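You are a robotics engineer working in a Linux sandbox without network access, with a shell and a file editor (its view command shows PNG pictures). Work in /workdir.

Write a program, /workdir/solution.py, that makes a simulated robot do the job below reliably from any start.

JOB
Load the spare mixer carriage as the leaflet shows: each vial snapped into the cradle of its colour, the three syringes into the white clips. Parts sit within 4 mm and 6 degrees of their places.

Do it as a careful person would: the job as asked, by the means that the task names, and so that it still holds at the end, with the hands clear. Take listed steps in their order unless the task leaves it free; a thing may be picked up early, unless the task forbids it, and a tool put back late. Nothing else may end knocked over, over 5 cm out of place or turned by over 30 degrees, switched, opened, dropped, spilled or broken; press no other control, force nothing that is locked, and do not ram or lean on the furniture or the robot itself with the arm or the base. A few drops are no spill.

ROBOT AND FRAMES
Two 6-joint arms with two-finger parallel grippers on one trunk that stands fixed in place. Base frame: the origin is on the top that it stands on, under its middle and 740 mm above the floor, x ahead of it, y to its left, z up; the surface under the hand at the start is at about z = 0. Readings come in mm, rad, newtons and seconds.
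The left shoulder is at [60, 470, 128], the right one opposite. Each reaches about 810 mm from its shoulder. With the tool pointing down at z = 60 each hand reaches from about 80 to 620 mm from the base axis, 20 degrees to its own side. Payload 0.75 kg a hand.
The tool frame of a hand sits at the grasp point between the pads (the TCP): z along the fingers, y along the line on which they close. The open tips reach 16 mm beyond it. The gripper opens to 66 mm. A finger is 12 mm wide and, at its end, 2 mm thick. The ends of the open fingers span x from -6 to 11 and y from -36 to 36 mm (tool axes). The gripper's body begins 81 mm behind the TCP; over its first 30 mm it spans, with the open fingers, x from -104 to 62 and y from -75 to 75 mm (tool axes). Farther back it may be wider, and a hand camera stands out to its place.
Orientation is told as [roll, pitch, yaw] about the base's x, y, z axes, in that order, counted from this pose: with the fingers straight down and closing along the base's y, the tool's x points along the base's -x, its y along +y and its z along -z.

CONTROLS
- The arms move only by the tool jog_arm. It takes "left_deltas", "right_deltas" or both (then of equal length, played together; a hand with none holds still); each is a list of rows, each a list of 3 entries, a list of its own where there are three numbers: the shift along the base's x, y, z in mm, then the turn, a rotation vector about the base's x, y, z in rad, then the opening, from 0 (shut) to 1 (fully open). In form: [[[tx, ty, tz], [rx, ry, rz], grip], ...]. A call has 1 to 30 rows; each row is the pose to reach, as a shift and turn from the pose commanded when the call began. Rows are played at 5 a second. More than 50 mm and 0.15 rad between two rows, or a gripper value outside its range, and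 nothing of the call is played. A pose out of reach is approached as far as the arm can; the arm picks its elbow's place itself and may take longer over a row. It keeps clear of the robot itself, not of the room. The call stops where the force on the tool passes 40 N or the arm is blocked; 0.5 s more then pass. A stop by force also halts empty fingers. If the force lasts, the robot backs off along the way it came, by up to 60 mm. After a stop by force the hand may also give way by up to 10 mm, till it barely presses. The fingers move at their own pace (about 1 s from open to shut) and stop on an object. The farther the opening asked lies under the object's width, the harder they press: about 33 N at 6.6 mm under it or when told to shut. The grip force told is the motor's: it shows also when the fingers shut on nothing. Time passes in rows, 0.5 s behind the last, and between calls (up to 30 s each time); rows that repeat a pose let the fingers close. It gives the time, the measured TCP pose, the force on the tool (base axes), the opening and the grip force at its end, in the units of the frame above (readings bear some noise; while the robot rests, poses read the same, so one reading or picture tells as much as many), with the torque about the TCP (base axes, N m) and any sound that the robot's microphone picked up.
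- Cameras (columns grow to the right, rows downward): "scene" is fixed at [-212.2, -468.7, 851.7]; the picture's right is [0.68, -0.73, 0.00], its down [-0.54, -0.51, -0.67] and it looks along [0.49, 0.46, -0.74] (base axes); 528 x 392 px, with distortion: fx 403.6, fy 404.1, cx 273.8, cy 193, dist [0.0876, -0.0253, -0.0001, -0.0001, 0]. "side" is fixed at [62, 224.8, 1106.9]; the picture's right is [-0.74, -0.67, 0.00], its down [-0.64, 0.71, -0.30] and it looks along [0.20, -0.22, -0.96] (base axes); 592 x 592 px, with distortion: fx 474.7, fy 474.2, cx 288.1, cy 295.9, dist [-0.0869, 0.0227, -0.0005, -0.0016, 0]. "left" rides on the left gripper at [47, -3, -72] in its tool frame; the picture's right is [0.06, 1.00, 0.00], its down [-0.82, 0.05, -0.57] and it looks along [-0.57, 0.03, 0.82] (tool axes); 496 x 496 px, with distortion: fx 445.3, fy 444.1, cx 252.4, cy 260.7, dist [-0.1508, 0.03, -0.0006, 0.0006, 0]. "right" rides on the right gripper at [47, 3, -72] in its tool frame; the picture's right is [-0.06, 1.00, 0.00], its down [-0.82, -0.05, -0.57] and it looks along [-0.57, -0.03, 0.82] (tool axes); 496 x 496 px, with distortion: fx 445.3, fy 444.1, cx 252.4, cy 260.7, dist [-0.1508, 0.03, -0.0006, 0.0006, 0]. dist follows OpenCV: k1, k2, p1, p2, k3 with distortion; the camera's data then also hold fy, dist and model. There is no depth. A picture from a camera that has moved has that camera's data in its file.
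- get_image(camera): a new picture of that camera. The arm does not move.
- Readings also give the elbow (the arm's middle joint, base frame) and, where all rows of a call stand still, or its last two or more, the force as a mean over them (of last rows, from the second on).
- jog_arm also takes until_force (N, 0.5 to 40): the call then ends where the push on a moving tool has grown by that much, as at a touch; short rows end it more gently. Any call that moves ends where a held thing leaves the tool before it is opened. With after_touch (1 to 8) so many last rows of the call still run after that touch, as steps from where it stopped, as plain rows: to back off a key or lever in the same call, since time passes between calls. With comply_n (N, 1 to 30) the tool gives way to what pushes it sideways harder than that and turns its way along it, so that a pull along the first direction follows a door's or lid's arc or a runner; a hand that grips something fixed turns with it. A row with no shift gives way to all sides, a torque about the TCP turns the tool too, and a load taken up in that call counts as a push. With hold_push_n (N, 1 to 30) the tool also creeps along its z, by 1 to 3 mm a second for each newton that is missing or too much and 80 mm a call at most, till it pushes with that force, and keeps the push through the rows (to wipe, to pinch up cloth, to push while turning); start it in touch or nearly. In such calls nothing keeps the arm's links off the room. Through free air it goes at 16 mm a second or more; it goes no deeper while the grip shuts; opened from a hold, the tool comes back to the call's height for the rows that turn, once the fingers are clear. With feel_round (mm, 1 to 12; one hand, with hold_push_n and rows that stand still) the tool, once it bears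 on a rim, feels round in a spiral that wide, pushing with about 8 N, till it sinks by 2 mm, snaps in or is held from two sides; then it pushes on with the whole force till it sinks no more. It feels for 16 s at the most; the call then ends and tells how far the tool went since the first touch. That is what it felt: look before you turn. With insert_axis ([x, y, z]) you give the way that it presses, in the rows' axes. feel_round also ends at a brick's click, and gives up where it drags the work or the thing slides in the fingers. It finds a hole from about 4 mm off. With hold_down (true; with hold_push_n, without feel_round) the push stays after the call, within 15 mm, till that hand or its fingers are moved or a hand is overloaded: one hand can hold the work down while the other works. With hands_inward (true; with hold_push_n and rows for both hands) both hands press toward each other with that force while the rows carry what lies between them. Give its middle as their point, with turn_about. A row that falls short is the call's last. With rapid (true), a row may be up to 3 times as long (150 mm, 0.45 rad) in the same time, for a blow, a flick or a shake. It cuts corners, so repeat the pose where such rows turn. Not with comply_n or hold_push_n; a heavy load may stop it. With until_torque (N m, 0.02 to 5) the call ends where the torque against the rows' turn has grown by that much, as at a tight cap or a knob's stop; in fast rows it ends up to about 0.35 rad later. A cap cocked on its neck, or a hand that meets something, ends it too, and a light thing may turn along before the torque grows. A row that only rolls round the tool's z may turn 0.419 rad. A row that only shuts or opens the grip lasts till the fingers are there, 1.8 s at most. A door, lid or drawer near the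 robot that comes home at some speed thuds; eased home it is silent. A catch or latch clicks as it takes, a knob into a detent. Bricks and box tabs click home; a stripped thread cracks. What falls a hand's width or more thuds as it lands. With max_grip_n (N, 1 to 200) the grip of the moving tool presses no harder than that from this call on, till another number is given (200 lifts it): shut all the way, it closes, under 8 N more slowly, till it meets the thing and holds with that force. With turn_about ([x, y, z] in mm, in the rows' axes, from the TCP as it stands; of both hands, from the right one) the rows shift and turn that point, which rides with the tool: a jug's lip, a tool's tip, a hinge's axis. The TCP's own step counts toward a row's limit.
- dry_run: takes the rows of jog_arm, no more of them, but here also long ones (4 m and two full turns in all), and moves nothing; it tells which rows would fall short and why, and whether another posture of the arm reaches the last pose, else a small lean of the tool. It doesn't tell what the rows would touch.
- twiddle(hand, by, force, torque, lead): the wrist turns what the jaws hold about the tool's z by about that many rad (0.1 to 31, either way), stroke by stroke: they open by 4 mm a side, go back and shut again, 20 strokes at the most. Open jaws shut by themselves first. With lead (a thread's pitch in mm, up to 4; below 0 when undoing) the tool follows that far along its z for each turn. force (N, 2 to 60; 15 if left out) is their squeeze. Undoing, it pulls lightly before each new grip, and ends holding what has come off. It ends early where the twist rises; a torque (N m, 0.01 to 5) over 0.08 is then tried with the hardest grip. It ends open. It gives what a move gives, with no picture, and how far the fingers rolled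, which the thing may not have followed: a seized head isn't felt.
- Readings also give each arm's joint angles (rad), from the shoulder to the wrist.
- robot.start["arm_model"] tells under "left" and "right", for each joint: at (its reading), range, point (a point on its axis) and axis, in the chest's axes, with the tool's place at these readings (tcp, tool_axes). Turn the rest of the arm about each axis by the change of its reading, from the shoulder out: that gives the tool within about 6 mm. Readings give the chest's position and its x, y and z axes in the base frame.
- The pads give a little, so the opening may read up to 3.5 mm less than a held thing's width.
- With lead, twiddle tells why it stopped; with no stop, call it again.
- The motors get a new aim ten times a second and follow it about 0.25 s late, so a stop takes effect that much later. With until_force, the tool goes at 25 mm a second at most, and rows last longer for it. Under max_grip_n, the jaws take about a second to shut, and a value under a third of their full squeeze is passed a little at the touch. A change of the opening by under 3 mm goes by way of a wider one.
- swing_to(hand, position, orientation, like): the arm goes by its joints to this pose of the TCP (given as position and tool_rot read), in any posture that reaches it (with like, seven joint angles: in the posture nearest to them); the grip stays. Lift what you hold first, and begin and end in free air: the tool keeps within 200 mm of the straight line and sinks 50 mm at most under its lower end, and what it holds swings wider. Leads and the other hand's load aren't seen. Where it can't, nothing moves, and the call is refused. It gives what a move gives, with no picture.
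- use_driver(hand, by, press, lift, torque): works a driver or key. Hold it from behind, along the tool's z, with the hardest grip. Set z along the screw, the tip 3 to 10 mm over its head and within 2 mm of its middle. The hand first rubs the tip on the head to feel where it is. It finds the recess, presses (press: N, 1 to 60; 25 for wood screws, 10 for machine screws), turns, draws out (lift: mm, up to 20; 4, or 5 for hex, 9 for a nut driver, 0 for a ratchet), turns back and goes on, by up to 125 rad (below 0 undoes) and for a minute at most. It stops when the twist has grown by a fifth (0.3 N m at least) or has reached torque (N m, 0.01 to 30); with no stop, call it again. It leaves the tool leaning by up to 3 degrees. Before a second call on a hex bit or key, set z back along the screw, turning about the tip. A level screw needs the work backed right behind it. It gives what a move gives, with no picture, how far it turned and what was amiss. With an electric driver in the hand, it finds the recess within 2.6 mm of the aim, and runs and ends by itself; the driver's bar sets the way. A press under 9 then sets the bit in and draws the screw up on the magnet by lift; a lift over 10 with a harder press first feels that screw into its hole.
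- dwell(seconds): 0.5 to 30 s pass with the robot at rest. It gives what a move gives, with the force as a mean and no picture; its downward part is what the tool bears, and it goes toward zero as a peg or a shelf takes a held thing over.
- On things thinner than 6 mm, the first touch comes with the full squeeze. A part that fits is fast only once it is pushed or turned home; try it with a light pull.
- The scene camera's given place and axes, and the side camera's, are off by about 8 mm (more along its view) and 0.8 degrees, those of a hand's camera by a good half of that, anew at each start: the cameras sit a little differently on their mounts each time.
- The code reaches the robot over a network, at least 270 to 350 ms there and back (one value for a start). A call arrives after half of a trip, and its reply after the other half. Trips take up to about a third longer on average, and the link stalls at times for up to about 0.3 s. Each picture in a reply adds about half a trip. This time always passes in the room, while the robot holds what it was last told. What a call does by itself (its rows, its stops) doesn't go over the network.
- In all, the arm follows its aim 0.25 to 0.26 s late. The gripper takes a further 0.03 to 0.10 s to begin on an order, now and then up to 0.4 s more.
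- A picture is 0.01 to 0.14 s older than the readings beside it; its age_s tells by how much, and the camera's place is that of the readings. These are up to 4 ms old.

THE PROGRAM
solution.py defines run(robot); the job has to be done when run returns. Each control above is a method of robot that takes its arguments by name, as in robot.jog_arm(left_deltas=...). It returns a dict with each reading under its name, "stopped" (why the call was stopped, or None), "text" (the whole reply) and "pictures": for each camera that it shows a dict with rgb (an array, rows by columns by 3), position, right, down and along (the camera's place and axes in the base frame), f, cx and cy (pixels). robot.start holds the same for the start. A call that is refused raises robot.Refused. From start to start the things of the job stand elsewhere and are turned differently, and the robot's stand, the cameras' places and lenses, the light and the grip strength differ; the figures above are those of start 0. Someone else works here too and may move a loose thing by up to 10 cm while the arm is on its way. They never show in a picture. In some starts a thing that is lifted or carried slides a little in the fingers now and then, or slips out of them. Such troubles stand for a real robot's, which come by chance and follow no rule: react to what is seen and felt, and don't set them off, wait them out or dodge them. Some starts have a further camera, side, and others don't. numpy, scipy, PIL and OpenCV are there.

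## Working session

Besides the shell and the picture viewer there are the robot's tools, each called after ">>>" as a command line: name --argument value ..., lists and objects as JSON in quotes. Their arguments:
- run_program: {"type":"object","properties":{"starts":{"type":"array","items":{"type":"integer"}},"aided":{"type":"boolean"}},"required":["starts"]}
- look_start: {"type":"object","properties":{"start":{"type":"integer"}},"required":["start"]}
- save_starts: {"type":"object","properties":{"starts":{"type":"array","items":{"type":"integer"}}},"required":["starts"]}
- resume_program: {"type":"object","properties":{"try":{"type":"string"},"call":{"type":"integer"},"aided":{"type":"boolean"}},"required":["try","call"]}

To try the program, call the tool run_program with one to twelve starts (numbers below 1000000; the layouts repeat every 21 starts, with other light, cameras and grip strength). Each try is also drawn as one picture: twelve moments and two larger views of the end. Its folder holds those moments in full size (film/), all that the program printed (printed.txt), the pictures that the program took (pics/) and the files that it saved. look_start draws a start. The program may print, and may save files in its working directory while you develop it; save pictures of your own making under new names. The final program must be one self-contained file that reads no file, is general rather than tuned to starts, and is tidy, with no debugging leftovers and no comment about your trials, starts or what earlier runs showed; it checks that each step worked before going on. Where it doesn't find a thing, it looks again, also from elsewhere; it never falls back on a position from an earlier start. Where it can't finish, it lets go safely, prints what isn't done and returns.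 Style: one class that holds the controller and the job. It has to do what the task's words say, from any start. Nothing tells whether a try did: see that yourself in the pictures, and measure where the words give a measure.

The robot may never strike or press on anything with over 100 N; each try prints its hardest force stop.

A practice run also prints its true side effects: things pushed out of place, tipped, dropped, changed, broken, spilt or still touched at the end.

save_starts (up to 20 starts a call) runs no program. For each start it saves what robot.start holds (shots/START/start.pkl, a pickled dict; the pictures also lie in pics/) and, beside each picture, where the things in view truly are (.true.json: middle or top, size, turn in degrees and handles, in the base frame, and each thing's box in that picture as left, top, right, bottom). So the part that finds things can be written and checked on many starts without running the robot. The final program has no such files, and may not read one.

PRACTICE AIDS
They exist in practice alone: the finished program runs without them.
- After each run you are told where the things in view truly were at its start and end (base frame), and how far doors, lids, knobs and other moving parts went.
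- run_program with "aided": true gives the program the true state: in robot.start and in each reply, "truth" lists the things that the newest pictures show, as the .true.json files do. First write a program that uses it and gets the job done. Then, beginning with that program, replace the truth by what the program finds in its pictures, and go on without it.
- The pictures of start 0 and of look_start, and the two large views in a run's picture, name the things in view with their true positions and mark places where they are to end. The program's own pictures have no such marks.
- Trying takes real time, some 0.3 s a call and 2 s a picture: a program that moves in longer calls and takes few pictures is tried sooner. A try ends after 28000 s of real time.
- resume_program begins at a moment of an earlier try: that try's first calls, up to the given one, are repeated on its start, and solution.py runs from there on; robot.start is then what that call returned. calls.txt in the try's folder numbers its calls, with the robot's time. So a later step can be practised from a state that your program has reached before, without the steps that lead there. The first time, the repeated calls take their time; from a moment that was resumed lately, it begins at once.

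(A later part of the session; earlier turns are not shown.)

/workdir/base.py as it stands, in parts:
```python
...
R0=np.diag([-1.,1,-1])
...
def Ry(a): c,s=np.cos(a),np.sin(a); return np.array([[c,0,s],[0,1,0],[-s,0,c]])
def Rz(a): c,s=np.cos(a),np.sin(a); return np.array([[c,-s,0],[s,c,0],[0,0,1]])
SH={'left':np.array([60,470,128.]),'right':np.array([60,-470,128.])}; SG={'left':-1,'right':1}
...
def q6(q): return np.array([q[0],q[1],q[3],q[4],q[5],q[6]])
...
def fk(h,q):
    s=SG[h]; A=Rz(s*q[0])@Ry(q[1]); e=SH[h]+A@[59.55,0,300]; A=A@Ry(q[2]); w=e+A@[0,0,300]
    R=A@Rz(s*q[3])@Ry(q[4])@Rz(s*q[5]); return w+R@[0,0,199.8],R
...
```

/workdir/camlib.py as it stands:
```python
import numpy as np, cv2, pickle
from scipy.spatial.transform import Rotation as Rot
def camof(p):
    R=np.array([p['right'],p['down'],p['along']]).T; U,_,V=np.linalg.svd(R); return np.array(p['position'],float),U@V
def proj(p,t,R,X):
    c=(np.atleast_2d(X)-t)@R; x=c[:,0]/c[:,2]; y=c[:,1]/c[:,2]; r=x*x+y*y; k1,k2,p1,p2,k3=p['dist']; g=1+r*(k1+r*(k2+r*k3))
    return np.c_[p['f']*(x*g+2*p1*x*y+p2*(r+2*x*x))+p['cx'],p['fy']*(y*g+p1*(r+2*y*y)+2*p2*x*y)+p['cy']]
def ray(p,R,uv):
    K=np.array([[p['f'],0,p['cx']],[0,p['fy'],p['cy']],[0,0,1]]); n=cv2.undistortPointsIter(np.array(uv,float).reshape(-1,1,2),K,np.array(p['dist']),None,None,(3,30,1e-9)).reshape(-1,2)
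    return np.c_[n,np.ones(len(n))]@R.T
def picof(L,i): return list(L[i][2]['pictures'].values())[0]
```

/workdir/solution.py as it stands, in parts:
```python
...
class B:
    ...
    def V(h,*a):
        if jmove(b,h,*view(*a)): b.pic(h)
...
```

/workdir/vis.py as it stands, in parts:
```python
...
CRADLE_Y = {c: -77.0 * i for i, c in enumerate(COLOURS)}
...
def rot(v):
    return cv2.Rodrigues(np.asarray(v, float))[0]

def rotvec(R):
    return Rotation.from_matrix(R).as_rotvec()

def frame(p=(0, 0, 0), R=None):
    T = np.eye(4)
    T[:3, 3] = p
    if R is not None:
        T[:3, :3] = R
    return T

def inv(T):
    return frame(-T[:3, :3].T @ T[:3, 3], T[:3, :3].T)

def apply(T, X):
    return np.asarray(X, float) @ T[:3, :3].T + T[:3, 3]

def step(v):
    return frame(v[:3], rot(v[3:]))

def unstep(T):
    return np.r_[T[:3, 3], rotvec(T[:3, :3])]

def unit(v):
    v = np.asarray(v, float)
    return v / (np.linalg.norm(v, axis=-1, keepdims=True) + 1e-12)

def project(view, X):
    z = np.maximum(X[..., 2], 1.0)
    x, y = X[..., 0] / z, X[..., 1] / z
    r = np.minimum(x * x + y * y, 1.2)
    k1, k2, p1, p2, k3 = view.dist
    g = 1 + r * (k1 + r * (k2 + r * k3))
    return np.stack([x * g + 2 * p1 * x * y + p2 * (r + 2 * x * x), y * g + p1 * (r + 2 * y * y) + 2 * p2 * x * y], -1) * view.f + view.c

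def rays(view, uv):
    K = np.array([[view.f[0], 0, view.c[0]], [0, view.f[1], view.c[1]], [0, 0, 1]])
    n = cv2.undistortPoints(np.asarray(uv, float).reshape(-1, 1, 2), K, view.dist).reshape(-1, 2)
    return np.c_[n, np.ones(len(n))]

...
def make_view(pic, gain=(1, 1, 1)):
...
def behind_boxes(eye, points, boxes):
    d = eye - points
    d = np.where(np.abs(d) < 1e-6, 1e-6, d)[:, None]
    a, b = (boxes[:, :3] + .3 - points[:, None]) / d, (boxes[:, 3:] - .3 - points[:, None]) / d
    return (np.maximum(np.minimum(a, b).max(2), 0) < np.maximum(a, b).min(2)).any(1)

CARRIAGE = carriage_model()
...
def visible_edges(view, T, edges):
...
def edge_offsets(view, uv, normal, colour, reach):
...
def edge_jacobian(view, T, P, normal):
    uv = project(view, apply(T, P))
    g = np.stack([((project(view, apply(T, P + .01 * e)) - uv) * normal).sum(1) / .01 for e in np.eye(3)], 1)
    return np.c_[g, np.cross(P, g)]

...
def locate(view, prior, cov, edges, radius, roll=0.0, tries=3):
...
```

View /workdir/v/a.png

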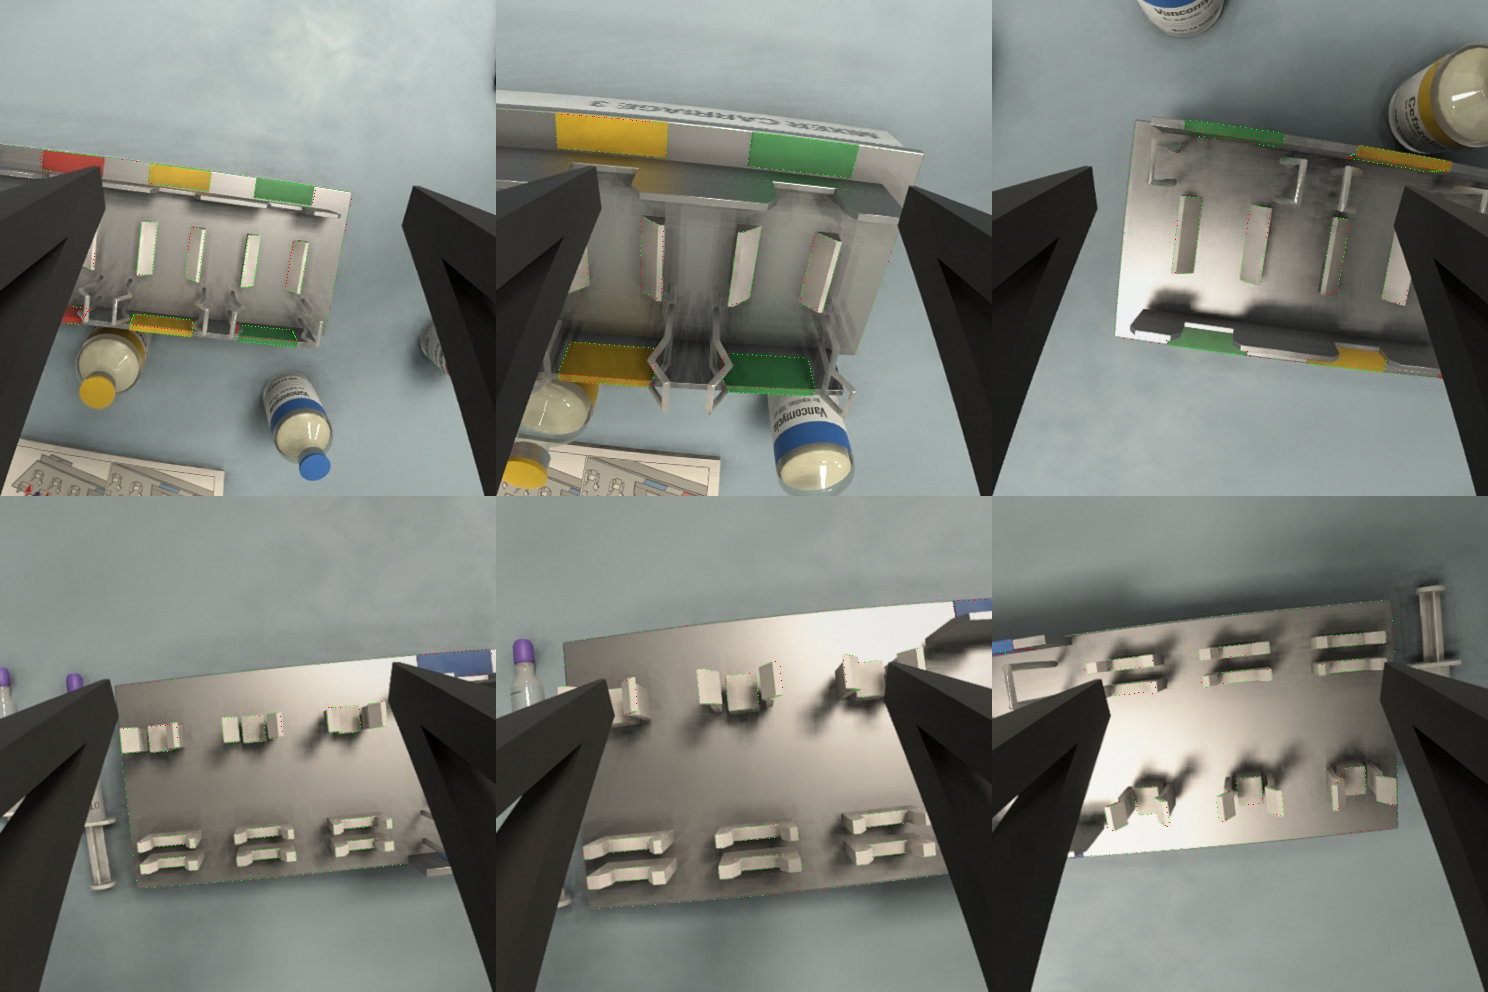

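```bash
cd /workdir; cat > t2.py <<'E'
from vis import *
from base import *
from camlib import camof,picof
from scipy.optimize import least_squares
L=pickle.load(open('survey0.pkl','rb')); F=pickle.load(open('fits0.pkl','rb'))
def chain(h,q):
    s=SG[h]; A=Rz(s*q[0]); ax=[s*A[:,2],A[:,1],A[:,1]]; A=A@Ry(q[1]); e=SH[h]+A@[59.55,0,300]; A=A@Ry(q[2]); w=e+A@[0,0,300]; ax.append(s*A[:,2]); A=A@Rz(s*q[3]); ax.append(A[:,1]); R=A@Ry(q[4])@Rz(s*q[5]); ax.append(s*R[:,2])
    return np.array(ax),np.array([SH[h],SH[h],e,w,w,w]),R
def tau(h,q):
    ax,pt,R=chain(h,q); e,w=pt[2],pt[3]
    ms=[(.8,SH[h]+.68*(e-SH[h]),1),(.8,e+.4*(w-e),2),(.4,e+.85*(w-e),3),(.75,w+R@[-10,0,80],5)]
    return np.array([sum(ax[j]@np.cross(c-pt[j],[0,0,-9.81e-3*m]) for m,c,k in ms if k>=j) for j in range(6)])
np.set_printoptions(suppress=True,linewidth=200,precision=2)
if __name__=='__main__':
  for h in('left','right'):
    D=[]
    for i,(hh,f) in F.items():
        if hh!=h or f.share<.4 or i>85: continue
        o=L[i-1][2]; q=q6(o[h+'_joint angles']); Tr=frame(o[h+'_position'],Rot.from_euler('xyz',o[h+'_tool_rot']).as_matrix()@R0)
        M=inv(Tr)@frame(*camof(picof(L,i)))
        D.append((i,q,M,f,Tr))
    print([unstep(inv(frame(*fk(h,d[1])))@d[4])*[1,1,1,57,57,57] for d in D[:4]]); print(np.mean([d[2] for d in D],0).round(4).tolist())
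    for mode in (0,1):
        def err(v):
            E=[]
            for i,q,M,f,Tr in D:
                T=frame(*fk(h,q+np.radians(v[:6]+mode*v[12:18]*tau(h,q))))@M@step(v[6:12]*[1,1,1,.01745,.01745,.01745])
                Tm=frame([316,183,0])@inv(f.T)
                E.append((unstep(inv(f.T)@inv(T)@frame([316,183,0])),np.r_[apply(Tm,[0,0,86])-apply(T,[0,0,86]),np.degrees(rotvec(Tm[:3,:3]@T[:3,:3].T))]))
            return E
        def res(v): return np.r_[np.concatenate([e[1]/[1,1,1,.3,.3,.3] for e in err(v)]),v[6:12]/[3,3,4,.4,.4,.4],v[12:]/[1,1,1,3,3,3],v[:6]/5]
        s=least_squares(res,np.zeros(18)); print(h,mode,s.x,round(s.cost,1))
    for d,e in zip(D,err(s.x)): print(d[0],e[1],tau(h,d[1]),d[1])
E
python3 t2.py
```

```text
[array([-0.  , -0.21,  0.05, -0.02, -0.02, -0.05]), array([-0.03, -0.13,  0.01, -0.07,  0.04, -0.02]), array([ 0.08,  0.08, -0.17,  0.05, -0.06, -0.03]), array([-0.44,  0.1 , -0.04, -0.04, -0.02, -0.02])]
[[0.0609, -0.8166, -0.5739, 47.6097], [0.9981, 0.0499, 0.035, -2.5301], [-0.0, -0.575, 0.8182, -72.2126], [0.0, 0.0, 0.0, 1.0]]
left 0 [ 0.89  0.44 -1.02 -2.59  1.48  6.03 -0.99 -1.81  5.56 -0.21  0.12  0.05  0.    0.    0.    0.    0.    0.  ] 89.0
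left 1 [ 0.91  0.88 -1.87 -2.62  1.55  6.05 -0.97 -1.77  5.64 -0.2   0.15  0.07  0.   -0.07  0.2  -0.5   1.26  0.07] 80.8
3 [-2.9  -2.97 -1.7   0.38 -0.84  0.01] [ 0.    7.06  3.91 -0.14 -0.08 -0.  ] [0.94 0.24 1.08 0.39 2.06 1.09]
5 [-1.95 -1.09  0.46  0.33 -0.9   0.07] [ 0.    7.47  3.96 -0.18 -0.16  0.  ] [0.8  0.29 1.38 0.41 1.85 0.85]
7 [-0.38 -0.23  0.99  0.41 -0.47  0.1 ] [ 0.    7.38  3.79 -0.18 -0.2   0.  ] [0.75 0.3  1.55 0.41 1.73 0.74]
9 [ 1.92  1.15  0.54 -0.13  0.69 -0.15] [ 0.    5.76  4.03  0.02  0.01 -0.  ] [1.09 0.04 1.78 0.07 1.37 1.07]
11 [ 1.88  1.53  0.5   0.31  1.1  -0.06] [ 0.    4.94  3.99  0.21  0.01 -0.  ] [ 1.41 -0.07  1.95 -0.28  1.24  1.49]
13 [ 0.32 -0.28 -0.81 -0.18  0.14 -0.26] [ 0.    3.41  4.17  0.07  0.15 -0.  ] [ 1.14 -0.3   2.13 -0.08  1.16  0.47]
15 [ 1.27 -0.06  0.79 -0.28  0.31  0.12] [ 0.    3.84  4.05 -0.14  0.09  0.  ] [ 0.71 -0.22  2.11  0.16  1.17 -0.92]
17 [-0.06 -0.65 -0.09  0.04  0.27  0.32] [ 0.    2.54  3.85 -0.32 -0.02  0.  ] [ 0.26 -0.37  2.37  0.59  1.1  -1.58]
19 [ 0.17  1.17  0.08 -0.17 -0.15  0.05] [ 0.    6.79  3.97  0.05 -0.12  0.  ] [ 1.02  0.19  1.54 -0.15  1.72 -0.55]
21 [ 1.56  0.53 -1.25 -0.22  0.78  0.05] [ 0.    6.34  4.06 -0.08 -0.03  0.  ] [ 0.78  0.11  1.62  0.01  1.45 -1.67]
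23 [ 1.78  0.23 -0.44  0.19  0.65 -0.08] [ 0.    7.03  4.05 -0.05 -0.07  0.  ] [ 0.8   0.21  1.48  0.    1.49 -2.34]
25 [-2.51  0.07  0.82  0.11 -0.86 -0.25] [0.   5.31 4.15 0.15 0.04 0.  ] [ 1.09 -0.04  1.78 -0.39  1.26 -1.95]
27 [-1.71 -0.13  0.08  0.08 -0.44 -0.11] [ 0.    7.54  4.01  0.05 -0.12  0.  ] [ 1.07  0.29  1.2  -0.16  1.96 -0.54]
29 [ 2.84 -0.44 -0.06  0.34  0.7  -0.1 ] [ 0.    8.14  4.07 -0.04 -0.08  0.  ] [1.1  0.38 1.17 0.11 1.84 0.42]
85 [-0.01  0.12  1.7  -0.42 -0.07 -0.39] [ 0.    6.69  3.98  0.05 -0.07  0.  ] [ 0.93  0.17  1.17 -0.02  1.81  2.5 ]
[array([-0.15,  0.28,  0.53,  0.07, -0.06,  0.02]), array([ 0.2 ,  0.51, -0.22, -0.08, -0.09, -0.08]), array([-0.34, -0.  , -0.31, -0.1 , -0.06,  0.06]), array([ 0.01, -0.08, -0.07,  0.03, -0.02,  0.06])]
[[-0.0584, -0.8169, -0.5738, 46.7564], [0.9983, -0.0475, -0.034, 3.1081], [0.0005, -0.5748, 0.8183, -72.124], [0.0, 0.0, 0.0, 1.0]]
right 0 [-0.84 -0.18 -0.02  1.92  0.51  1.47  0.58  0.61 -6.36 -0.34  0.02  0.01  0.    0.    0.    0.    0.    0.  ] 34.1
right 1 [-0.85 -0.    0.44  1.92  0.08  1.47  0.63  1.23 -7.55 -0.44  0.02  0.01  0.   -0.02 -0.04 -1.32 -2.7  -0.09] 29.0
39 [-0.23 -0.07  0.28 -0.04  0.11 -0.09] [ 0.    6.59  3.92 -0.14 -0.09  0.  ] [0.91 0.17 1.16 0.38 2.05 1.06]
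41 [ 1.28  1.24  0.81 -0.32  0.37 -0.14] [ 0.    7.24  3.95 -0.18 -0.17  0.  ] [0.78 0.26 1.43 0.41 1.85 0.83]
43 [ 1.71 -0.67 -0.5   0.26  0.56 -0.04] [ 0.    7.69  3.78 -0.18 -0.2   0.  ] [0.75 0.35 1.51 0.41 1.72 0.73]
45 [-0.42 -1.09 -2.01  0.13 -0.79  0.15] [0.   5.67 3.99 0.02 0.01 0.  ] [1.05 0.03 1.83 0.07 1.32 1.03]
47 [-0.11  0.58 -0.1   0.   -0.18 -0.42] [ 0.    4.74  3.96  0.21  0.03 -0.  ] [ 1.36 -0.09  2.   -0.28  1.19  1.45]
59 [-0.67 -0.16  0.95  0.07 -0.5   0.09] [ 0.    7.2   4.02 -0.05 -0.08  0.  ] [ 0.82  0.24  1.48  0.    1.47 -2.32]
61 [0.75 0.17 1.09 0.06 0.69 0.14] [0.   5.59 4.1  0.15 0.04 0.  ] [ 1.09  0.01  1.79 -0.4   1.21 -1.94]
63 [-0.48  0.61  0.18 -0.22  0.04  0.09] [ 0.    7.46  4.07  0.03 -0.08  0.  ] [ 1.07  0.27  1.28 -0.11  1.83 -0.53]
65 [-1.8  -1.51 -0.92  0.28 -0.23  0.2 ] [ 0.    8.17  4.08 -0.05 -0.07  0.  ] [1.1  0.38 1.15 0.15 1.82 0.61]
```

```bash
cd /workdir; cat > ba2.py <<'E'
from vis import *
import vis
from camlib import camof,picof
import pickle,time
L=pickle.load(open('survey0.pkl','rb')); F=pickle.load(open('fits0.pkl','rb'))
P0=dict(x0=-95.4,x1=20,yL=50.8,yR=-422.4,lx0=-95.4,lx=-81.4,lw=22,lz=53.1,rx0=15.6,rx1=19.7,rw=22,rz0=60,rz1=82,vx0=-54,vx1=-14.6,vy0=12.4,vz0=53,vy1=20.6,vz1=62,vy2=22.8,vz2=60,wx0=-79.7,wx1=-77.5,sz=64.4,tz=86,sw=12.4,
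 px0=-69.7,px1=-56,pw=6,pz=64.4,jx0=-68.7,jx1=-56.7,jy=14.1,jz=86.2,ky=7,kz=78,a0=-10.5,a1=-5.6,b0=1,b1=5.9,fw=15,fz=76,fi=8.9,fl=65,cy=-297)
def lines(p):
    g=Bag(**p); out=[]
    def loop(points, colour="", closed=True):
        points = np.array(points, float)
        for a, b in zip(points, np.roll(points, -1, 0) if closed else points[1:]): out.append((a, b, colour))
    def rect(x0, x1, y0, y1, z, colour=""): loop([(x0, y0, z), (x1, y0, z), (x1, y1, z), (x0, y1, z)], colour)
    loop([(g.x1, -268, 53), (g.x1, g.yR, 53), (g.x0, g.yR, 53), (g.x0, g.yL, 53), (g.x1, g.yL, 53)], closed=False)
    for colour, y in CRADLE_Y.items():
        rect(g.lx0, g.lx, y - g.lw, y + g.lw, g.lz, colour)
        a,b=y-g.rw,y+g.rw
        rect(g.rx0,g.rx1,a,b,g.rz1,colour)
        for x in(g.rx0,g.rx1): loop([(x,a,g.rz1),(x,a,g.rz0),(x,b,g.rz0),(x,b,g.rz1)],colour,False)
        for x in(g.wx0,g.wx1):
            loop([(x,y-g.sw,80),(x,y-g.sw,g.sz),(x,y+g.sw,g.sz),(x,y+g.sw,80)],closed=False)
            for s in(-1,1): loop([(x,y+s*17,g.tz),(x,y+s*32,g.tz)],closed=False)
        for s in (-1, 1):
            loop([(g.vx0, y + s * g.vy0, g.vz0), (g.vx1, y + s * g.vy0, g.vz0), (g.vx1, y + s * g.vy1, g.vz1), (g.vx0, y + s * g.vy1, g.vz1)])
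            loop([(g.vx1, y + s * g.vy2, g.vz2), (g.vx0, y + s * g.vy2, g.vz2)],closed=False)
    for y in (g.cy,g.cy-50,g.cy-100):
        rect(g.px0, g.px1, y - g.pw, y + g.pw, g.pz)
        for s in (-1, 1):
            loop([(g.jx0, y + s * g.ky, g.kz), (g.jx0, y + s * g.jy, g.jz), (g.jx1, y + s * g.jy, g.jz), (g.jx1, y + s * g.ky, g.kz)])
        for x0, x1 in ((g.a0,g.a1), (g.b0,g.b1)):
            for s in (-1, 1):
                loop([(x0, y + s * 11.5, g.fz), (x0, y + s * g.fw, g.fz), (x1, y + s * g.fw, g.fz), (x1, y + s * 11.5, g.fz)], closed=False)
                for x in (x0,x1): loop([(x,y+s*g.fw,g.fz),(x,y+s*g.fw,60)],closed=False)
            for x in (x0, x1):
                loop([(x, y - 8.9, g.fl), (x, y + 8.9, g.fl)], closed=False)
    return out
L0=lines(P0); N=[max(1,int(l/(2 if l<60 else 5))) for l in [np.linalg.norm(b-a) for a,b,c in L0]]
def pts(p): return np.array([a+(b-a)*(i+1)/(n+1) for (a,b,c),n in zip(lines(p),N) for i in range(n)])
D=np.array([unit(b-a) for (a,b,c),n in zip(L0,N) for i in range(n)]); C=np.array([c for (a,b,c),n in zip(L0,N) for i in range(n)])
X0=pts(P0); ks=list(P0); G=np.stack([pts({**P0,k:P0[k]+1})-X0 for k in ks],2)
th=np.zeros(len(ks))
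ids={'left':list(range(3,30,2)),'right':list(range(39,66,2))}; V={};T={}
for h in ids:
    free=cv2.erode((np.max([picof(L,i)['rgb'].mean(2) for i in ids[h]],0)>110).astype(np.float32),np.ones((9,9)))
    for i in ids[h]:
        V[i]=make_view(picof(L,i)); V[i].free=free; T[i]=F[i][1].T
for i,e in {43:[2.7,0,11.8,.2,1.4,-2.5],47:[-5.3,.7,9.8,.7,1.8,-2.7],55:[-2.6,-1.9,8.9,.5,1.1,-2.5],53:[-1.5,-6.7,8.9,1,1.7,-2.6]}.items():
    t,R=camof(picof(L,i)); T[i]=inv(frame(t+e[:3],rot(np.radians(e[3:]))@R))@frame([316,183,0])
for i in (49,57): del V[i]
for it in range(14):
    X=X0+G@th; A=np.eye(len(ks))*2; bb=-2*th; st={}; tot=0
    for i,v in V.items():
        keep=np.flatnonzero(~behind_boxes(inv(T[i])[:3,3],X0,CARRIAGE.boxes))
        P,I,uv,n=visible_edges(v,T[i],lambda e:(X[keep],D[keep],keep))
        off,m=edge_offsets(v,uv,n,C[I],3 if it<5 else 2); J=edge_jacobian(v,T[i],P,n); K=np.einsum('ni,nik->nk',J[:,:3],G[I])
        w=m/(1+(off/(1.5 if it<5 else .8))**2)**2; H=J.T@(J*w[:,None]); Bm=J.T@(K*w[:,None]); g=J.T@(w*off); Hi=np.linalg.inv(H)
        A+=K.T@(K*w[:,None])-Bm.T@Hi@Bm; bb+=K.T@(w*off)-Bm.T@Hi@g; st[i]=(Hi,Bm,g); tot+=w.sum()
        F[i]=(F[i][0],Bag(T=T[i],H=H,share=1,P=P,left=off,merit=m))
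    d=np.linalg.solve(A,bb); th+=d
    for i,(Hi,Bm,g) in st.items(): T[i]=T[i]@step(Hi@(g-Bm@d))
    print(it,round(tot),end='; ')
print({k:round(float(P0[k]+t),2) for k,t in zip(ks,th)})
pickle.dump({i:F[i] for i in V},open('fits1.pkl','wb'))
E
python3 ba2.py; cat > t3.py <<'E'
from t2 import *
F=pickle.load(open('fits1.pkl','rb'))
for h in('left','right'):
    D=[]
    for i,(hh,f) in F.items():
        if hh!=h: continue
        o=L[i-1][2]; q=q6(o[h+'_joint angles']); Tr=frame(o[h+'_position'],Rot.from_euler('xyz',o[h+'_tool_rot']).as_matrix()@R0)
        D.append((i,q,frame(*camof(picof(L,i))),f))
    for mode in (0,1,2):
        def err(v):
            E=[]
            for i,q,Tc,f in D:
                dq=v[:6]+(mode==1)*v[12:18]*tau(h,q)+(mode==2)*v[12:18]*np.tanh(tau(h,q)/.02)
                T=frame(*fk(h,q+np.radians(dq)))@inv(frame(*fk(h,q)))@Tc@step(v[6:12]*[1,1,1,.01745,.01745,.01745])
                Tm=frame([316,183,0]+v[18:21])@inv(f.T)
                e=unstep(inv(f.T)@inv(T)@frame([316,183,0]+v[18:21]))
                E.append((np.linalg.cholesky(f.H).T@e,np.r_[apply(Tm,[0,0,86])-apply(T,[0,0,86]),np.degrees(rotvec(Tm[:3,:3]@T[:3,:3].T))]))
            return E
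        def res(v): return np.r_[np.concatenate([e[1]/[1,1,1,.3,.3,.3] for e in err(v)]),v[6:12]/[3,3,4,.4,.4,.4],v[12:18]/[1,1,1,3,3,3],v[:6]/5,v[18:]/1]
        s=least_squares(res,np.zeros(21)); print(h,mode,s.x,round(s.cost,1))
        if mode==1:
          for d,e in zip(D,err(s.x)): print(d[0],e[1],np.linalg.norm(e[0]).round(1),tau(h,d[1])[3:5])
E
python3 t3.py
```

```text
0 11199; 1 12931; 2 13212; 3 13309; 4 13359; 5 11242; 6 11347; 7 11416; 8 11471; 9 11505; 10 11515; 11 11523; 12 11530; 13 11540; {'x0': -95.73, 'x1': 20.31, 'yL': 51.25, 'yR': -422.63, 'lx0': -95.61, 'lx': -81.17, 'lw': 22.02, 'lz': 53.64, 'rx0': 15.6, 'rx1': 20.41, 'rw': 21.91, 'rz0': 60.94, 'rz1': 82.94, 'vx0': -54.18, 'vx1': -14.12, 'vy0': 12.11, 'vz0': 52.83, 'vy1': 20.45, 'vz1': 61.09, 'vy2': 23.13, 'vz2': 60.64, 'wx0': -80.07, 'wx1': -77.18, 'sz': 64.51, 'tz': 86.52, 'sw': 12.66, 'px0': -70.15, 'px1': -56.03, 'pw': 5.96, 'pz': 65.39, 'jx0': -69.18, 'jx1': -56.86, 'jy': 14.38, 'jz': 86.88, 'ky': 6.99, 'kz': 79.79, 'a0': -10.68, 'a1': -5.54, 'b0': 1.02, 'b1': 6.14, 'fw': 14.98, 'fz': 76.8, 'fi': 8.9, 'fl': 65.49, 'cy': -296.83}
left 0 [ 0.63  0.34 -0.38 -2.4   1.26  5.62 -0.88 -0.58  2.68 -0.1   0.19  0.1   0.    0.    0.   -0.   -0.    0.   -1.48  2.25 -0.93] 11.9
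left 1 [ 0.63  0.66 -1.29 -2.43  1.2   5.63 -0.87 -0.33  2.42 -0.09  0.2   0.11  0.   -0.04  0.21 -0.6  -0.04 -0.08 -1.14  1.82 -0.92] 10.4
3 [-0.85 -0.81  0.12  0.07 -0.23  0.02] 10.2 [-0.14 -0.08]
5 [-0.25 -0.46  0.54  0.06 -0.18  0.09] 11.2 [-0.18 -0.16]
7 [ 0.16 -0.12  0.43  0.15  0.06  0.14] 8.2 [-0.18 -0.2 ]
9 [ 0.51  0.42 -0.08 -0.1   0.09  0.03] 12.2 [0.02 0.01]
11 [ 0.95  0.97 -0.67  0.04  0.21 -0.  ] 29.6 [0.21 0.01]
13 [ 0.03 -0.01 -0.5  -0.11 -0.    0.02] 5.8 [0.07 0.15]
15 [-0.19 -0.04  0.55  0.05 -0.13 -0.  ] 10.5 [-0.14  0.09]
17 [-0.63 -0.5   0.12  0.2  -0.19  0.08] 14.5 [-0.32 -0.02]
19 [ 0.11  0.08  0.17  0.07  0.06 -0.05] 7.1 [ 0.05 -0.12]
21 [ 0.07 -0.55 -0.04  0.04  0.16 -0.01] 14.7 [-0.08 -0.03]
23 [ 0.47 -0.04  0.44  0.03  0.03 -0.01] 6.5 [-0.05 -0.07]
25 [ 0.56 -0.17 -0.08  0.11  0.24 -0.13] 5.8 [0.15 0.04]
27 [ 0.06 -0.3   0.09  0.08  0.03 -0.06] 5.1 [ 0.05 -0.12]
29 [ 0.13 -0.3  -0.18  0.09 -0.04 -0.02] 8.5 [-0.04 -0.08]
left 2 [ 0.63  0.36 -0.41 -2.42  1.29  5.66 -0.88 -0.55  2.62 -0.09  0.19  0.1  -0.    0.01 -0.02 -0.06  0.05 -0.58 -1.38  2.09 -0.79] 11.2
right 0 [-0.61 -0.12  0.01  1.77  0.28  1.59  0.26  2.47 -8.41  0.15  0.09  0.07 -0.   -0.    0.   -0.    0.   -0.    0.35  1.06 -1.07] 13.0
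right 1 [-0.61 -0.5   0.34  1.79  0.25  1.58  0.25  2.36 -8.43  0.13  0.11  0.09 -0.    0.05 -0.06  0.34 -0.53 -0.03  0.01  0.71 -0.97] 11.6
39 [-0.06  0.06 -0.08  0.05  0.01 -0.15] 4.5 [-0.14 -0.09]
41 [ 0.16  0.09 -0.05 -0.07  0.22 -0.1 ] 11.8 [-0.18 -0.17]
43 [-0.13 -0.34 -0.33  0.21  0.28 -0.03] 19.3 [-0.18 -0.2 ]
45 [-0.22 -0.22 -0.19 -0.04 -0.25  0.02] 8.4 [0.02 0.01]
47 [ 0.38  0.13  0.47  0.05 -0.05  0.08] 17.2 [0.21 0.03]
51 [ 0.1  -0.21  0.35 -0.29  0.11  0.05] 21.4 [-0.14  0.08]
53 [ 0.06 -0.44  0.94 -0.3   0.16 -0.09] 16.0 [-0.33 -0.07]
55 [ 0.37  0.26 -0.28 -0.01  0.16  0.12] 6.1 [ 0.06 -0.12]
59 [-0.49 -0.07  0.11  0.1  -0.06  0.05] 8.7 [-0.05 -0.08]
61 [ 0.99 -0.18 -0.42  0.2   0.5   0.16] 6.2 [0.15 0.04]
63 [-0.15  0.28  0.22 -0.01 -0.11  0.  ] 10.1 [ 0.03 -0.08]
65 [-0.99 -0.07  0.21  0.06 -0.31 -0.05] 9.2 [-0.05 -0.07]
right 2 [-0.62 -0.12  0.04  1.78  0.24  1.61  0.26  2.5  -8.46  0.14  0.09  0.07 -0.   -0.    0.    0.02 -0.06 -0.59  0.32  0.99 -1.08] 12.6
```

```bash
cd /workdir
python3 - <<'E'
import pickle,cv2,numpy as np
L=pickle.load(open('/workdir/survey0.pkl','rb'))
def g(i,x,y,w,h,s,gam=1):
    im=list(L[i][2]['pictures'].values())[0]['rgb'][y:y+h,x:x+w,::-1]
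    return (255*np.clip(cv2.resize(im,None,fx=s,fy=s,interpolation=cv2.INTER_CUBIC)/130,0,1)**gam).astype('u1')
cv2.imwrite('/workdir/v/a.png',np.vstack([np.hstack([g(i,0,150,496,346,1.5,.7) for i in r]) for r in ((32,85),(87,89))]))
E
```

```text
(no output)
```

View /workdir/v/a.png

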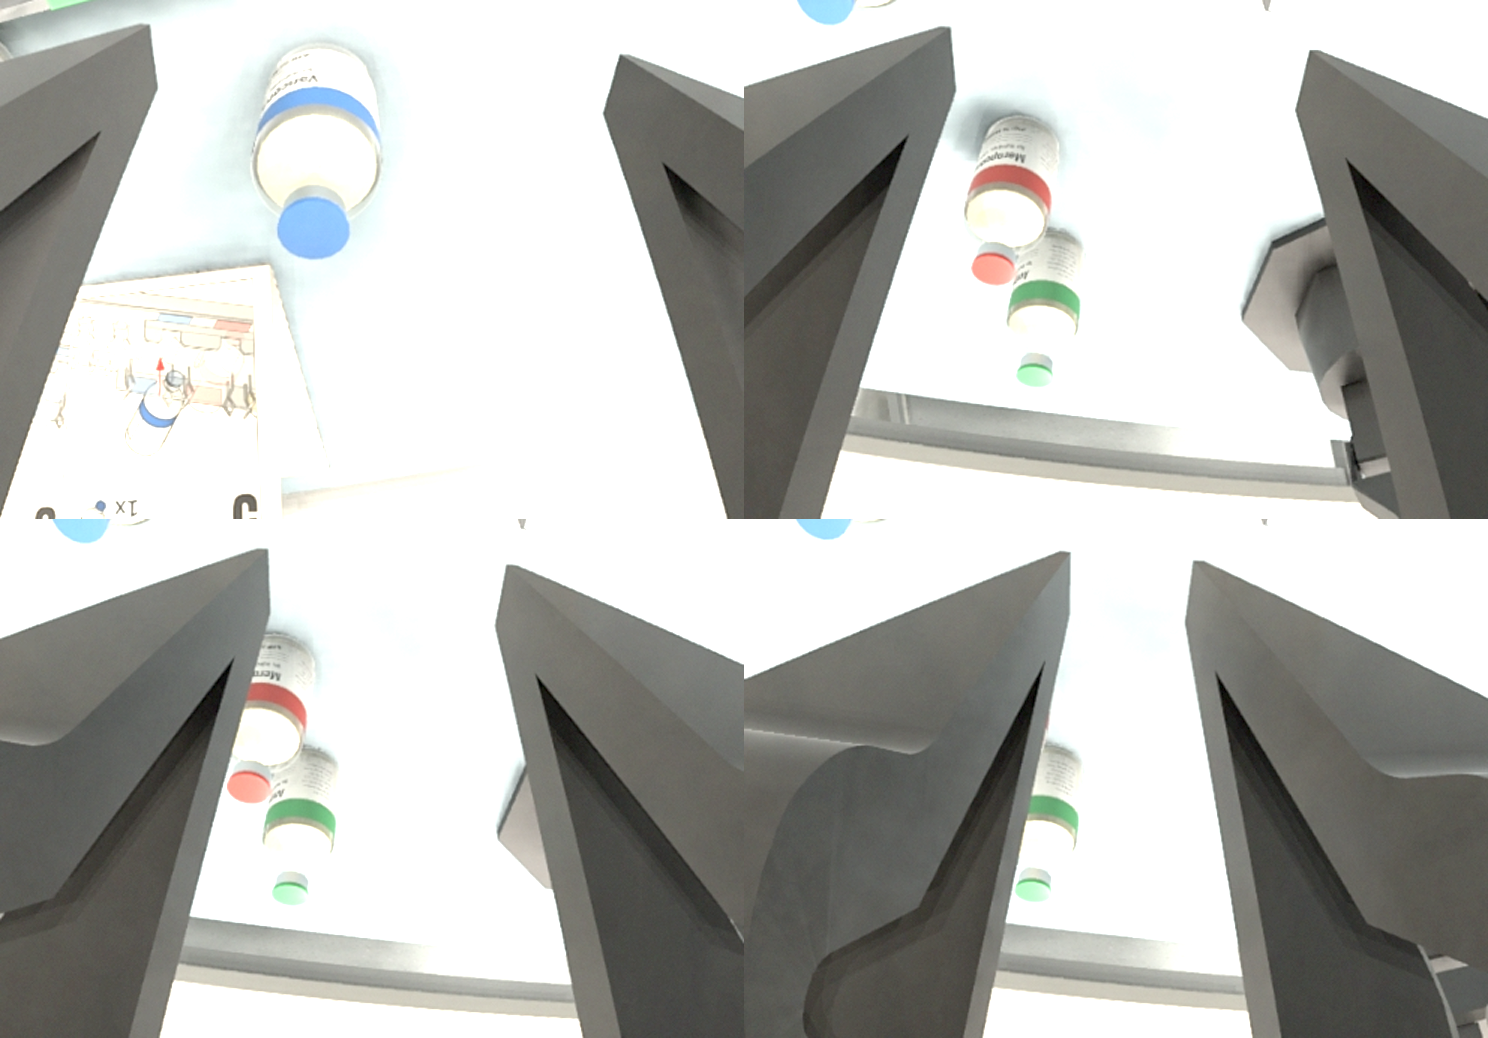

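```bash
cd /workdir; cat > ba3.py <<'E'
from vis import *
from base import *
from camlib import camof,picof
from scipy.optimize import least_squares
np.set_printoptions(suppress=True,linewidth=200,precision=2)
L=pickle.load(open('survey0.pkl','rb')); v=make_view(picof(L,32))
M=np.array([[0.0609, -0.8166, -0.5739, 47.6097], [0.9981, 0.0499, 0.035, -2.5301], [-0.0, -0.575, 0.8182, -72.2126], [0.0, 0.0, 0.0, 1.0]])
O=[(65.7,-1,[(150,27),(157,88),(0,85),(2,515),(101,131)]),(65.7,1,[(622,56),(604,113),(743,128),(729,517),(664,162)]),
(49.7,-1,[(950,29),(955,89),(746,107),(821,517),(909,134)]),(49.7,1,[(1310,51),(1296,110),(1486,146),(1408,517),(1347,158)]),
(32.9,-1,[(268,550),(270,609),(2,649),(158,1036),(234,656),(50,742)]),(32.9,1,[(506,566),(496,625),(742,683),(585,1036),(536,674)]),
(16.8,-1,[(1070,553),(1070,612),(746,679),(982,1036),(1045,660),(925,752)]),(16.8,1,[(1194,562),(1186,621),(1486,696),(1252,1036),(1217,672),(1385,776)])]
def res(p):
    A,B_,O1,I1,AP,E=p[:18].reshape(6,3); T=inv(M@step(p[18:24]*[1,1,1,.01745,.01745,.01745])); r=[(p[18:24]-[-.88,-.58,2.68,-.1,.19,.1])/[1,.3,1,.05,.3,.3],[O1[2]+20,I1[2]+40]]
    for g,s,pts in O:
        uv=(np.array(pts)%[744,519]+.5)/1.5-.5+[0,150]; pr=lambda X:project(v,apply(T,np.array([X[0],s*(X[1]+g/2),X[2]])))
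        r+=[pr(A)-uv[0],pr(B_)-uv[1],pr(AP)-uv[4]]
        if len(uv)>5: r.append(.3*(pr(E)-uv[5]))
        for a,b,u in((A+[0,p[24],0],O1,uv[2]),(B_,I1,uv[3])):
            f=lambda X:apply(T,np.array([X[0],s*(X[1]+g/2),X[2]])); r.append([unit(np.cross(f(a),f(b)))@rays(v,u)[0]*445])
    return np.concatenate(r+[[p[24]-1.5]])
s=least_squares(res,np.r_[10,0,16,-3,0,16,18,15,-20,-18,0,-40,3,0,3,18,0,-30,np.zeros(6),1.5]); print(s.x[:18].reshape(6,3),s.x[18:],s.fun.std())
A,B_,O1,I1=s.x[:12].reshape(4,3)
def fedges(gap):
    P,D=[],[]
    for sg in(-1,1):
        for a,b,n in((A,B_,20),(A+[0,s.x[24],0],O1,40),(B_,I1,50)):
            a,b=[(x+[0,gap/2,0])*[1,sg,1] for x in(a,b)]; P+=[a+(b-a)*(i+1)/(n+1) for i in range(n)]; D+=[unit(b-a)]*n
    return lambda eye:(np.array(P),np.array(D),np.array(['']*len(P)))
for h in('left','right'):
    E=[]
    for k in range(20):
        o=pickle.load(open(f'shots/{k}/start.pkl','rb')); p=o['pictures'][h]; v=make_view(p)
        M=inv(frame(o[h+'_position'],Rot.from_euler('xyz',o[h+'_tool_rot']).as_matrix()@R0))@frame(*camof(p))
        best=None
        for dz in(-10,-5,0,5,10):
            f=locate(v,inv(M@frame([0,0,dz])),np.diag([10,10,10,.02,.02,.02])**2,fedges(o[h+'_finger_gap']),40,0,1)
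            if best is None or f.support>best.support: best=f
        e=unstep(inv(M)@inv(best.T))*[1,1,1,57.3,57.3,57.3]; E.append(e); print(h,k,e,round(best.share,2),best.count,M[:3,3],p['f'],p['cx'],p['dist'][0], np.median(p['rgb'][60:160].reshape(-1,3),0),p['rgb'][280:300,:20].mean((0,1)).round())
    print(np.mean(E,0),np.std(E,0))
E
python3 ba3.py
```

```text
[[  8.43   0.12  14.83]
 [ -0.82   0.02  14.58]
 [-74.7  231.45 -20.  ]
 [-20.94   5.69 -40.  ]
 [  2.39   1.94  -2.81]
 [ 20.12   5.55 -40.21]] [-1.52 -0.58  2.66 -0.1   0.21  0.01 -0.99] 1.301769336722279
left 0 [-2.14 -1.2   1.73 -0.03  0.47 -0.11] 0.87 143 [ 46.85  -2.12 -72.08] 445.3 252.4 -0.1508 [124. 132. 125.] [24. 23. 21.]
left 1 [ 5.51 -1.77  5.82 -0.38 -0.26  0.07] 0.79 121 [ 47.48  -1.75 -72.33] 445.3 252.4 -0.1508 [116. 122. 119.] [45. 47. 46.]
left 2 [-2.43 -1.13 -3.32 -0.07  0.35  0.26] 0.84 148 [ 47.37  -1.58 -72.57] 445.3 252.4 -0.1508 [102. 106. 108.] [33. 34. 35.]
left 3 [ 1.08 -0.78  3.49  0.03 -0.01  0.15] 0.81 138 [ 46.38  -3.33 -72.53] 445.3 252.4 -0.1508 [107. 104.  98.] [23. 21. 19.]
left 4 [ 3.8  -2.68 -0.33 -0.32  0.74 -0.2 ] 0.81 137 [ 48.    -3.5  -72.49] 445.3 252.4 -0.1508 [130. 140. 146.] [22. 23. 23.]
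left 5 [-0.68  4.73  7.27 -0.35  0.1  -0.6 ] 0.82 130 [ 47.98  -3.86 -72.22] 445.3 252.4 -0.1508 [82. 78. 75.] [33. 31. 29.]
left 6 [ 0.19  1.51 -8.13  0.01  0.11 -0.07] 0.76 148 [ 48.29  -3.64 -72.1 ] 445.3 252.4 -0.1508 [135. 123. 109.] [49. 44. 39.]
left 7 [3.4  3.33 8.1  0.15 0.2  0.47] 0.82 126 [ 47.86  -3.74 -72.13] 445.3 252.4 -0.1508 [111. 124. 130.] [34. 33. 32.]
left 8 [ 0.34 -1.9   3.94  0.21  0.29 -0.15] 0.83 135 [ 46.99  -3.19 -72.31] 445.3 252.4 -0.1508 [121. 123. 126.] [18. 16. 16.]
left 9 [-6.05  8.34  6.12  0.78  0.36 -0.08] 0.53 127 [ 48.05  -3.18 -72.49] 445.3 252.4 -0.1508 [115. 112. 112.] [49. 47. 46.]
left 10 [1.28 1.26 5.09 0.19 0.16 0.02] 0.77 135 [ 47.98  -3.56 -72.22] 445.3 252.4 -0.1508 [112. 110. 107.] [29. 28. 27.]
left 11 [-0.55 -5.16  6.31  0.48  0.1   0.04] 0.78 133 [ 46.69  -3.29 -72.42] 445.3 252.4 -0.1508 [89. 88. 84.] [28. 28. 25.]
left 12 [-5.39  1.28  2.64  0.24 -0.24 -0.03] 0.85 136 [ 48.57  -2.05 -72.63] 445.3 252.4 -0.1508 [83. 80. 75.] [26. 26. 24.]
left 13 [-1.68  2.86  2.22 -0.5  -0.2   0.18] 0.8 142 [ 46.25  -2.75 -72.32] 445.3 252.4 -0.1508 [97. 93. 86.] [27. 26. 23.]
left 14 [ 2.59 -3.22 -1.31 -0.33  0.11  0.42] 0.81 143 [ 48.15  -3.22 -72.48] 445.3 252.4 -0.1508 [91. 88. 82.] [27. 26. 24.]
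left 15 [ 4.04 -1.87 -2.77  0.49  0.32  0.19] 0.8 138 [ 46.54  -2.28 -72.3 ] 445.3 252.4 -0.1508 [117. 136. 145.] [14. 14. 15.]
left 16 [ 2.79  6.62 -2.76  0.02  0.2   0.08] 0.81 143 [ 48.69  -2.26 -72.17] 445.3 252.4 -0.1508 [86. 92. 96.] [22. 23. 24.]
left 17 [-0.93  2.84 -8.82 -0.09  0.22  0.54] 0.8 148 [ 46.56  -2.44 -72.09] 445.3 252.4 -0.1508 [108. 109. 106.] [36. 34. 31.]
left 18 [ 0.39 -3.77  1.97  0.16  0.57  0.41] 0.87 139 [ 48.1   -3.78 -72.29] 445.3 252.4 -0.1508 [107. 106. 103.] [47. 45. 41.]
left 19 [-1.25  0.36  2.46 -0.34 -0.14 -0.06] 0.83 141 [ 47.5   -1.66 -72.17] 445.3 252.4 -0.1508 [101. 100.  93.] [23. 22. 20.]
[0.22 0.48 1.49 0.02 0.17 0.08] [2.93 3.44 4.67 0.33 0.26 0.26]
right 0 [-1.11  1.04 -9.51  0.2  -0.07  0.11] 0.84 149 [ 45.86   4.24 -71.76] 445.3 252.4 -0.1508 [123. 124. 122.] [50. 47. 41.]
right 1 [-0.92 -0.25 -7.63 -0.11  0.13  0.67] 0.82 149 [ 47.     4.57 -71.9 ] 445.3 252.4 -0.1508 [127. 134. 137.] [45. 46. 46.]
right 2 [-2.89  1.48  4.47  0.15 -0.11  0.06] 0.83 132 [ 46.87   5.06 -71.83] 445.3 252.4 -0.1508 [129. 145. 152.] [29. 29. 28.]
right 3 [-1.04 -3.15  5.44  0.05 -0.02 -0.12] 0.81 124 [ 45.45   2.23 -71.71] 445.3 252.4 -0.1508 [110. 110. 106.] [39. 37. 34.]
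right 4 [-0.73 -0.35  9.23 -0.21 -0.29  0.07] 0.84 122 [ 49.32   2.63 -72.01] 445.3 252.4 -0.1508 [126. 132. 139.] [41. 39. 39.]
right 5 [ 8.07 -2.95 -0.37  0.31 -0.54  0.5 ] 0.8 142 [ 48.51   1.13 -71.84] 445.3 252.4 -0.1508 [110. 120. 123.] [33. 34. 34.]
right 6 [ 1.48 -1.32  1.24  0.27  0.25 -0.3 ] 0.83 140 [ 49.32   1.5  -71.78] 445.3 252.4 -0.1508 [142. 139. 135.] [46. 39. 35.]
right 7 [ 3.57 -0.29 -1.15  0.27 -0.04 -0.23] 0.84 147 [ 47.98   1.09 -71.8 ] 445.3 252.4 -0.1508 [117. 126. 129.] [41. 39. 38.]
right 8 [  0.32   2.1  -12.97   0.06   0.07   0.  ] 0.82 150 [ 46.4    1.62 -71.78] 445.3 252.4 -0.1508 [134. 141. 147.] [42. 38. 36.]
right 9 [-2.04  4.44 -0.46  0.1   0.06 -0.45] 0.82 137 [ 49.04   1.74 -72.06] 445.3 252.4 -0.1508 [125. 132. 133.] [44. 44. 42.]
right 10 [ 3.12  0.01  0.14 -0.51 -0.15  0.24] 0.81 144 [ 48.46   1.03 -71.95] 445.3 252.4 -0.1508 [119. 112. 108.] [42. 37. 33.]
right 11 [-0.97 -0.1  -3.78  0.61  0.5   0.16] 0.81 142 [ 45.69   1.66 -72.1 ] 445.3 252.4 -0.1508 [79. 89. 91.] [27. 29. 28.]
right 12 [-0.03  1.14  6.24 -0.34  0.2   0.24] 0.85 134 [ 49.48   3.99 -72.07] 445.3 252.4 -0.1508 [134. 145. 145.] [30. 30. 28.]
right 13 [ 1.31 -0.94  4.47 -0.25 -0.44 -0.11] 0.84 134 [ 45.39   3.22 -71.82] 445.3 252.4 -0.1508 [144. 152. 148.] [24. 23. 20.]
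right 14 [-1.92  2.68  3.1   0.27 -0.49  0.3 ] 0.79 129 [ 49.19   2.34 -71.97] 445.3 252.4 -0.1508 [114. 120. 120.] [40. 38. 35.]
right 15 [-0.36  0.62 -7.36  0.14 -0.56  0.29] 0.82 149 [ 45.64   4.17 -71.94] 445.3 252.4 -0.1508 [125. 127. 124.] [47. 45. 43.]
right 16 [-0.91 -0.98 12.64  0.01 -0.01 -0.05] 0.85 119 [ 49.15   3.85 -71.96] 445.3 252.4 -0.1508 [ 99. 106. 110.] [31. 32. 32.]
right 17 [-0.29  0.8  -0.72  0.05  0.33  0.24] 0.82 142 [ 45.96   3.08 -71.96] 445.3 252.4 -0.1508 [126. 135. 137.] [39. 39. 37.]
right 18 [ 1.39 -1.69 -1.74 -0.79 -0.69 -0.24] 0.8 144 [ 48.8    1.33 -71.95] 445.3 252.4 -0.1508 [100. 110. 111.] [34. 32. 29.]
right 19 [-0.21 -1.87 -0.24  0.26 -0.42 -0.36] 0.84 144 [ 46.77   5.1  -71.92] 445.3 252.4 -0.1508 [121. 130. 125.] [37. 35. 31.]
[ 0.29  0.02  0.05  0.03 -0.11  0.05] [2.39 1.81 6.14 0.31 0.32 0.28]
```

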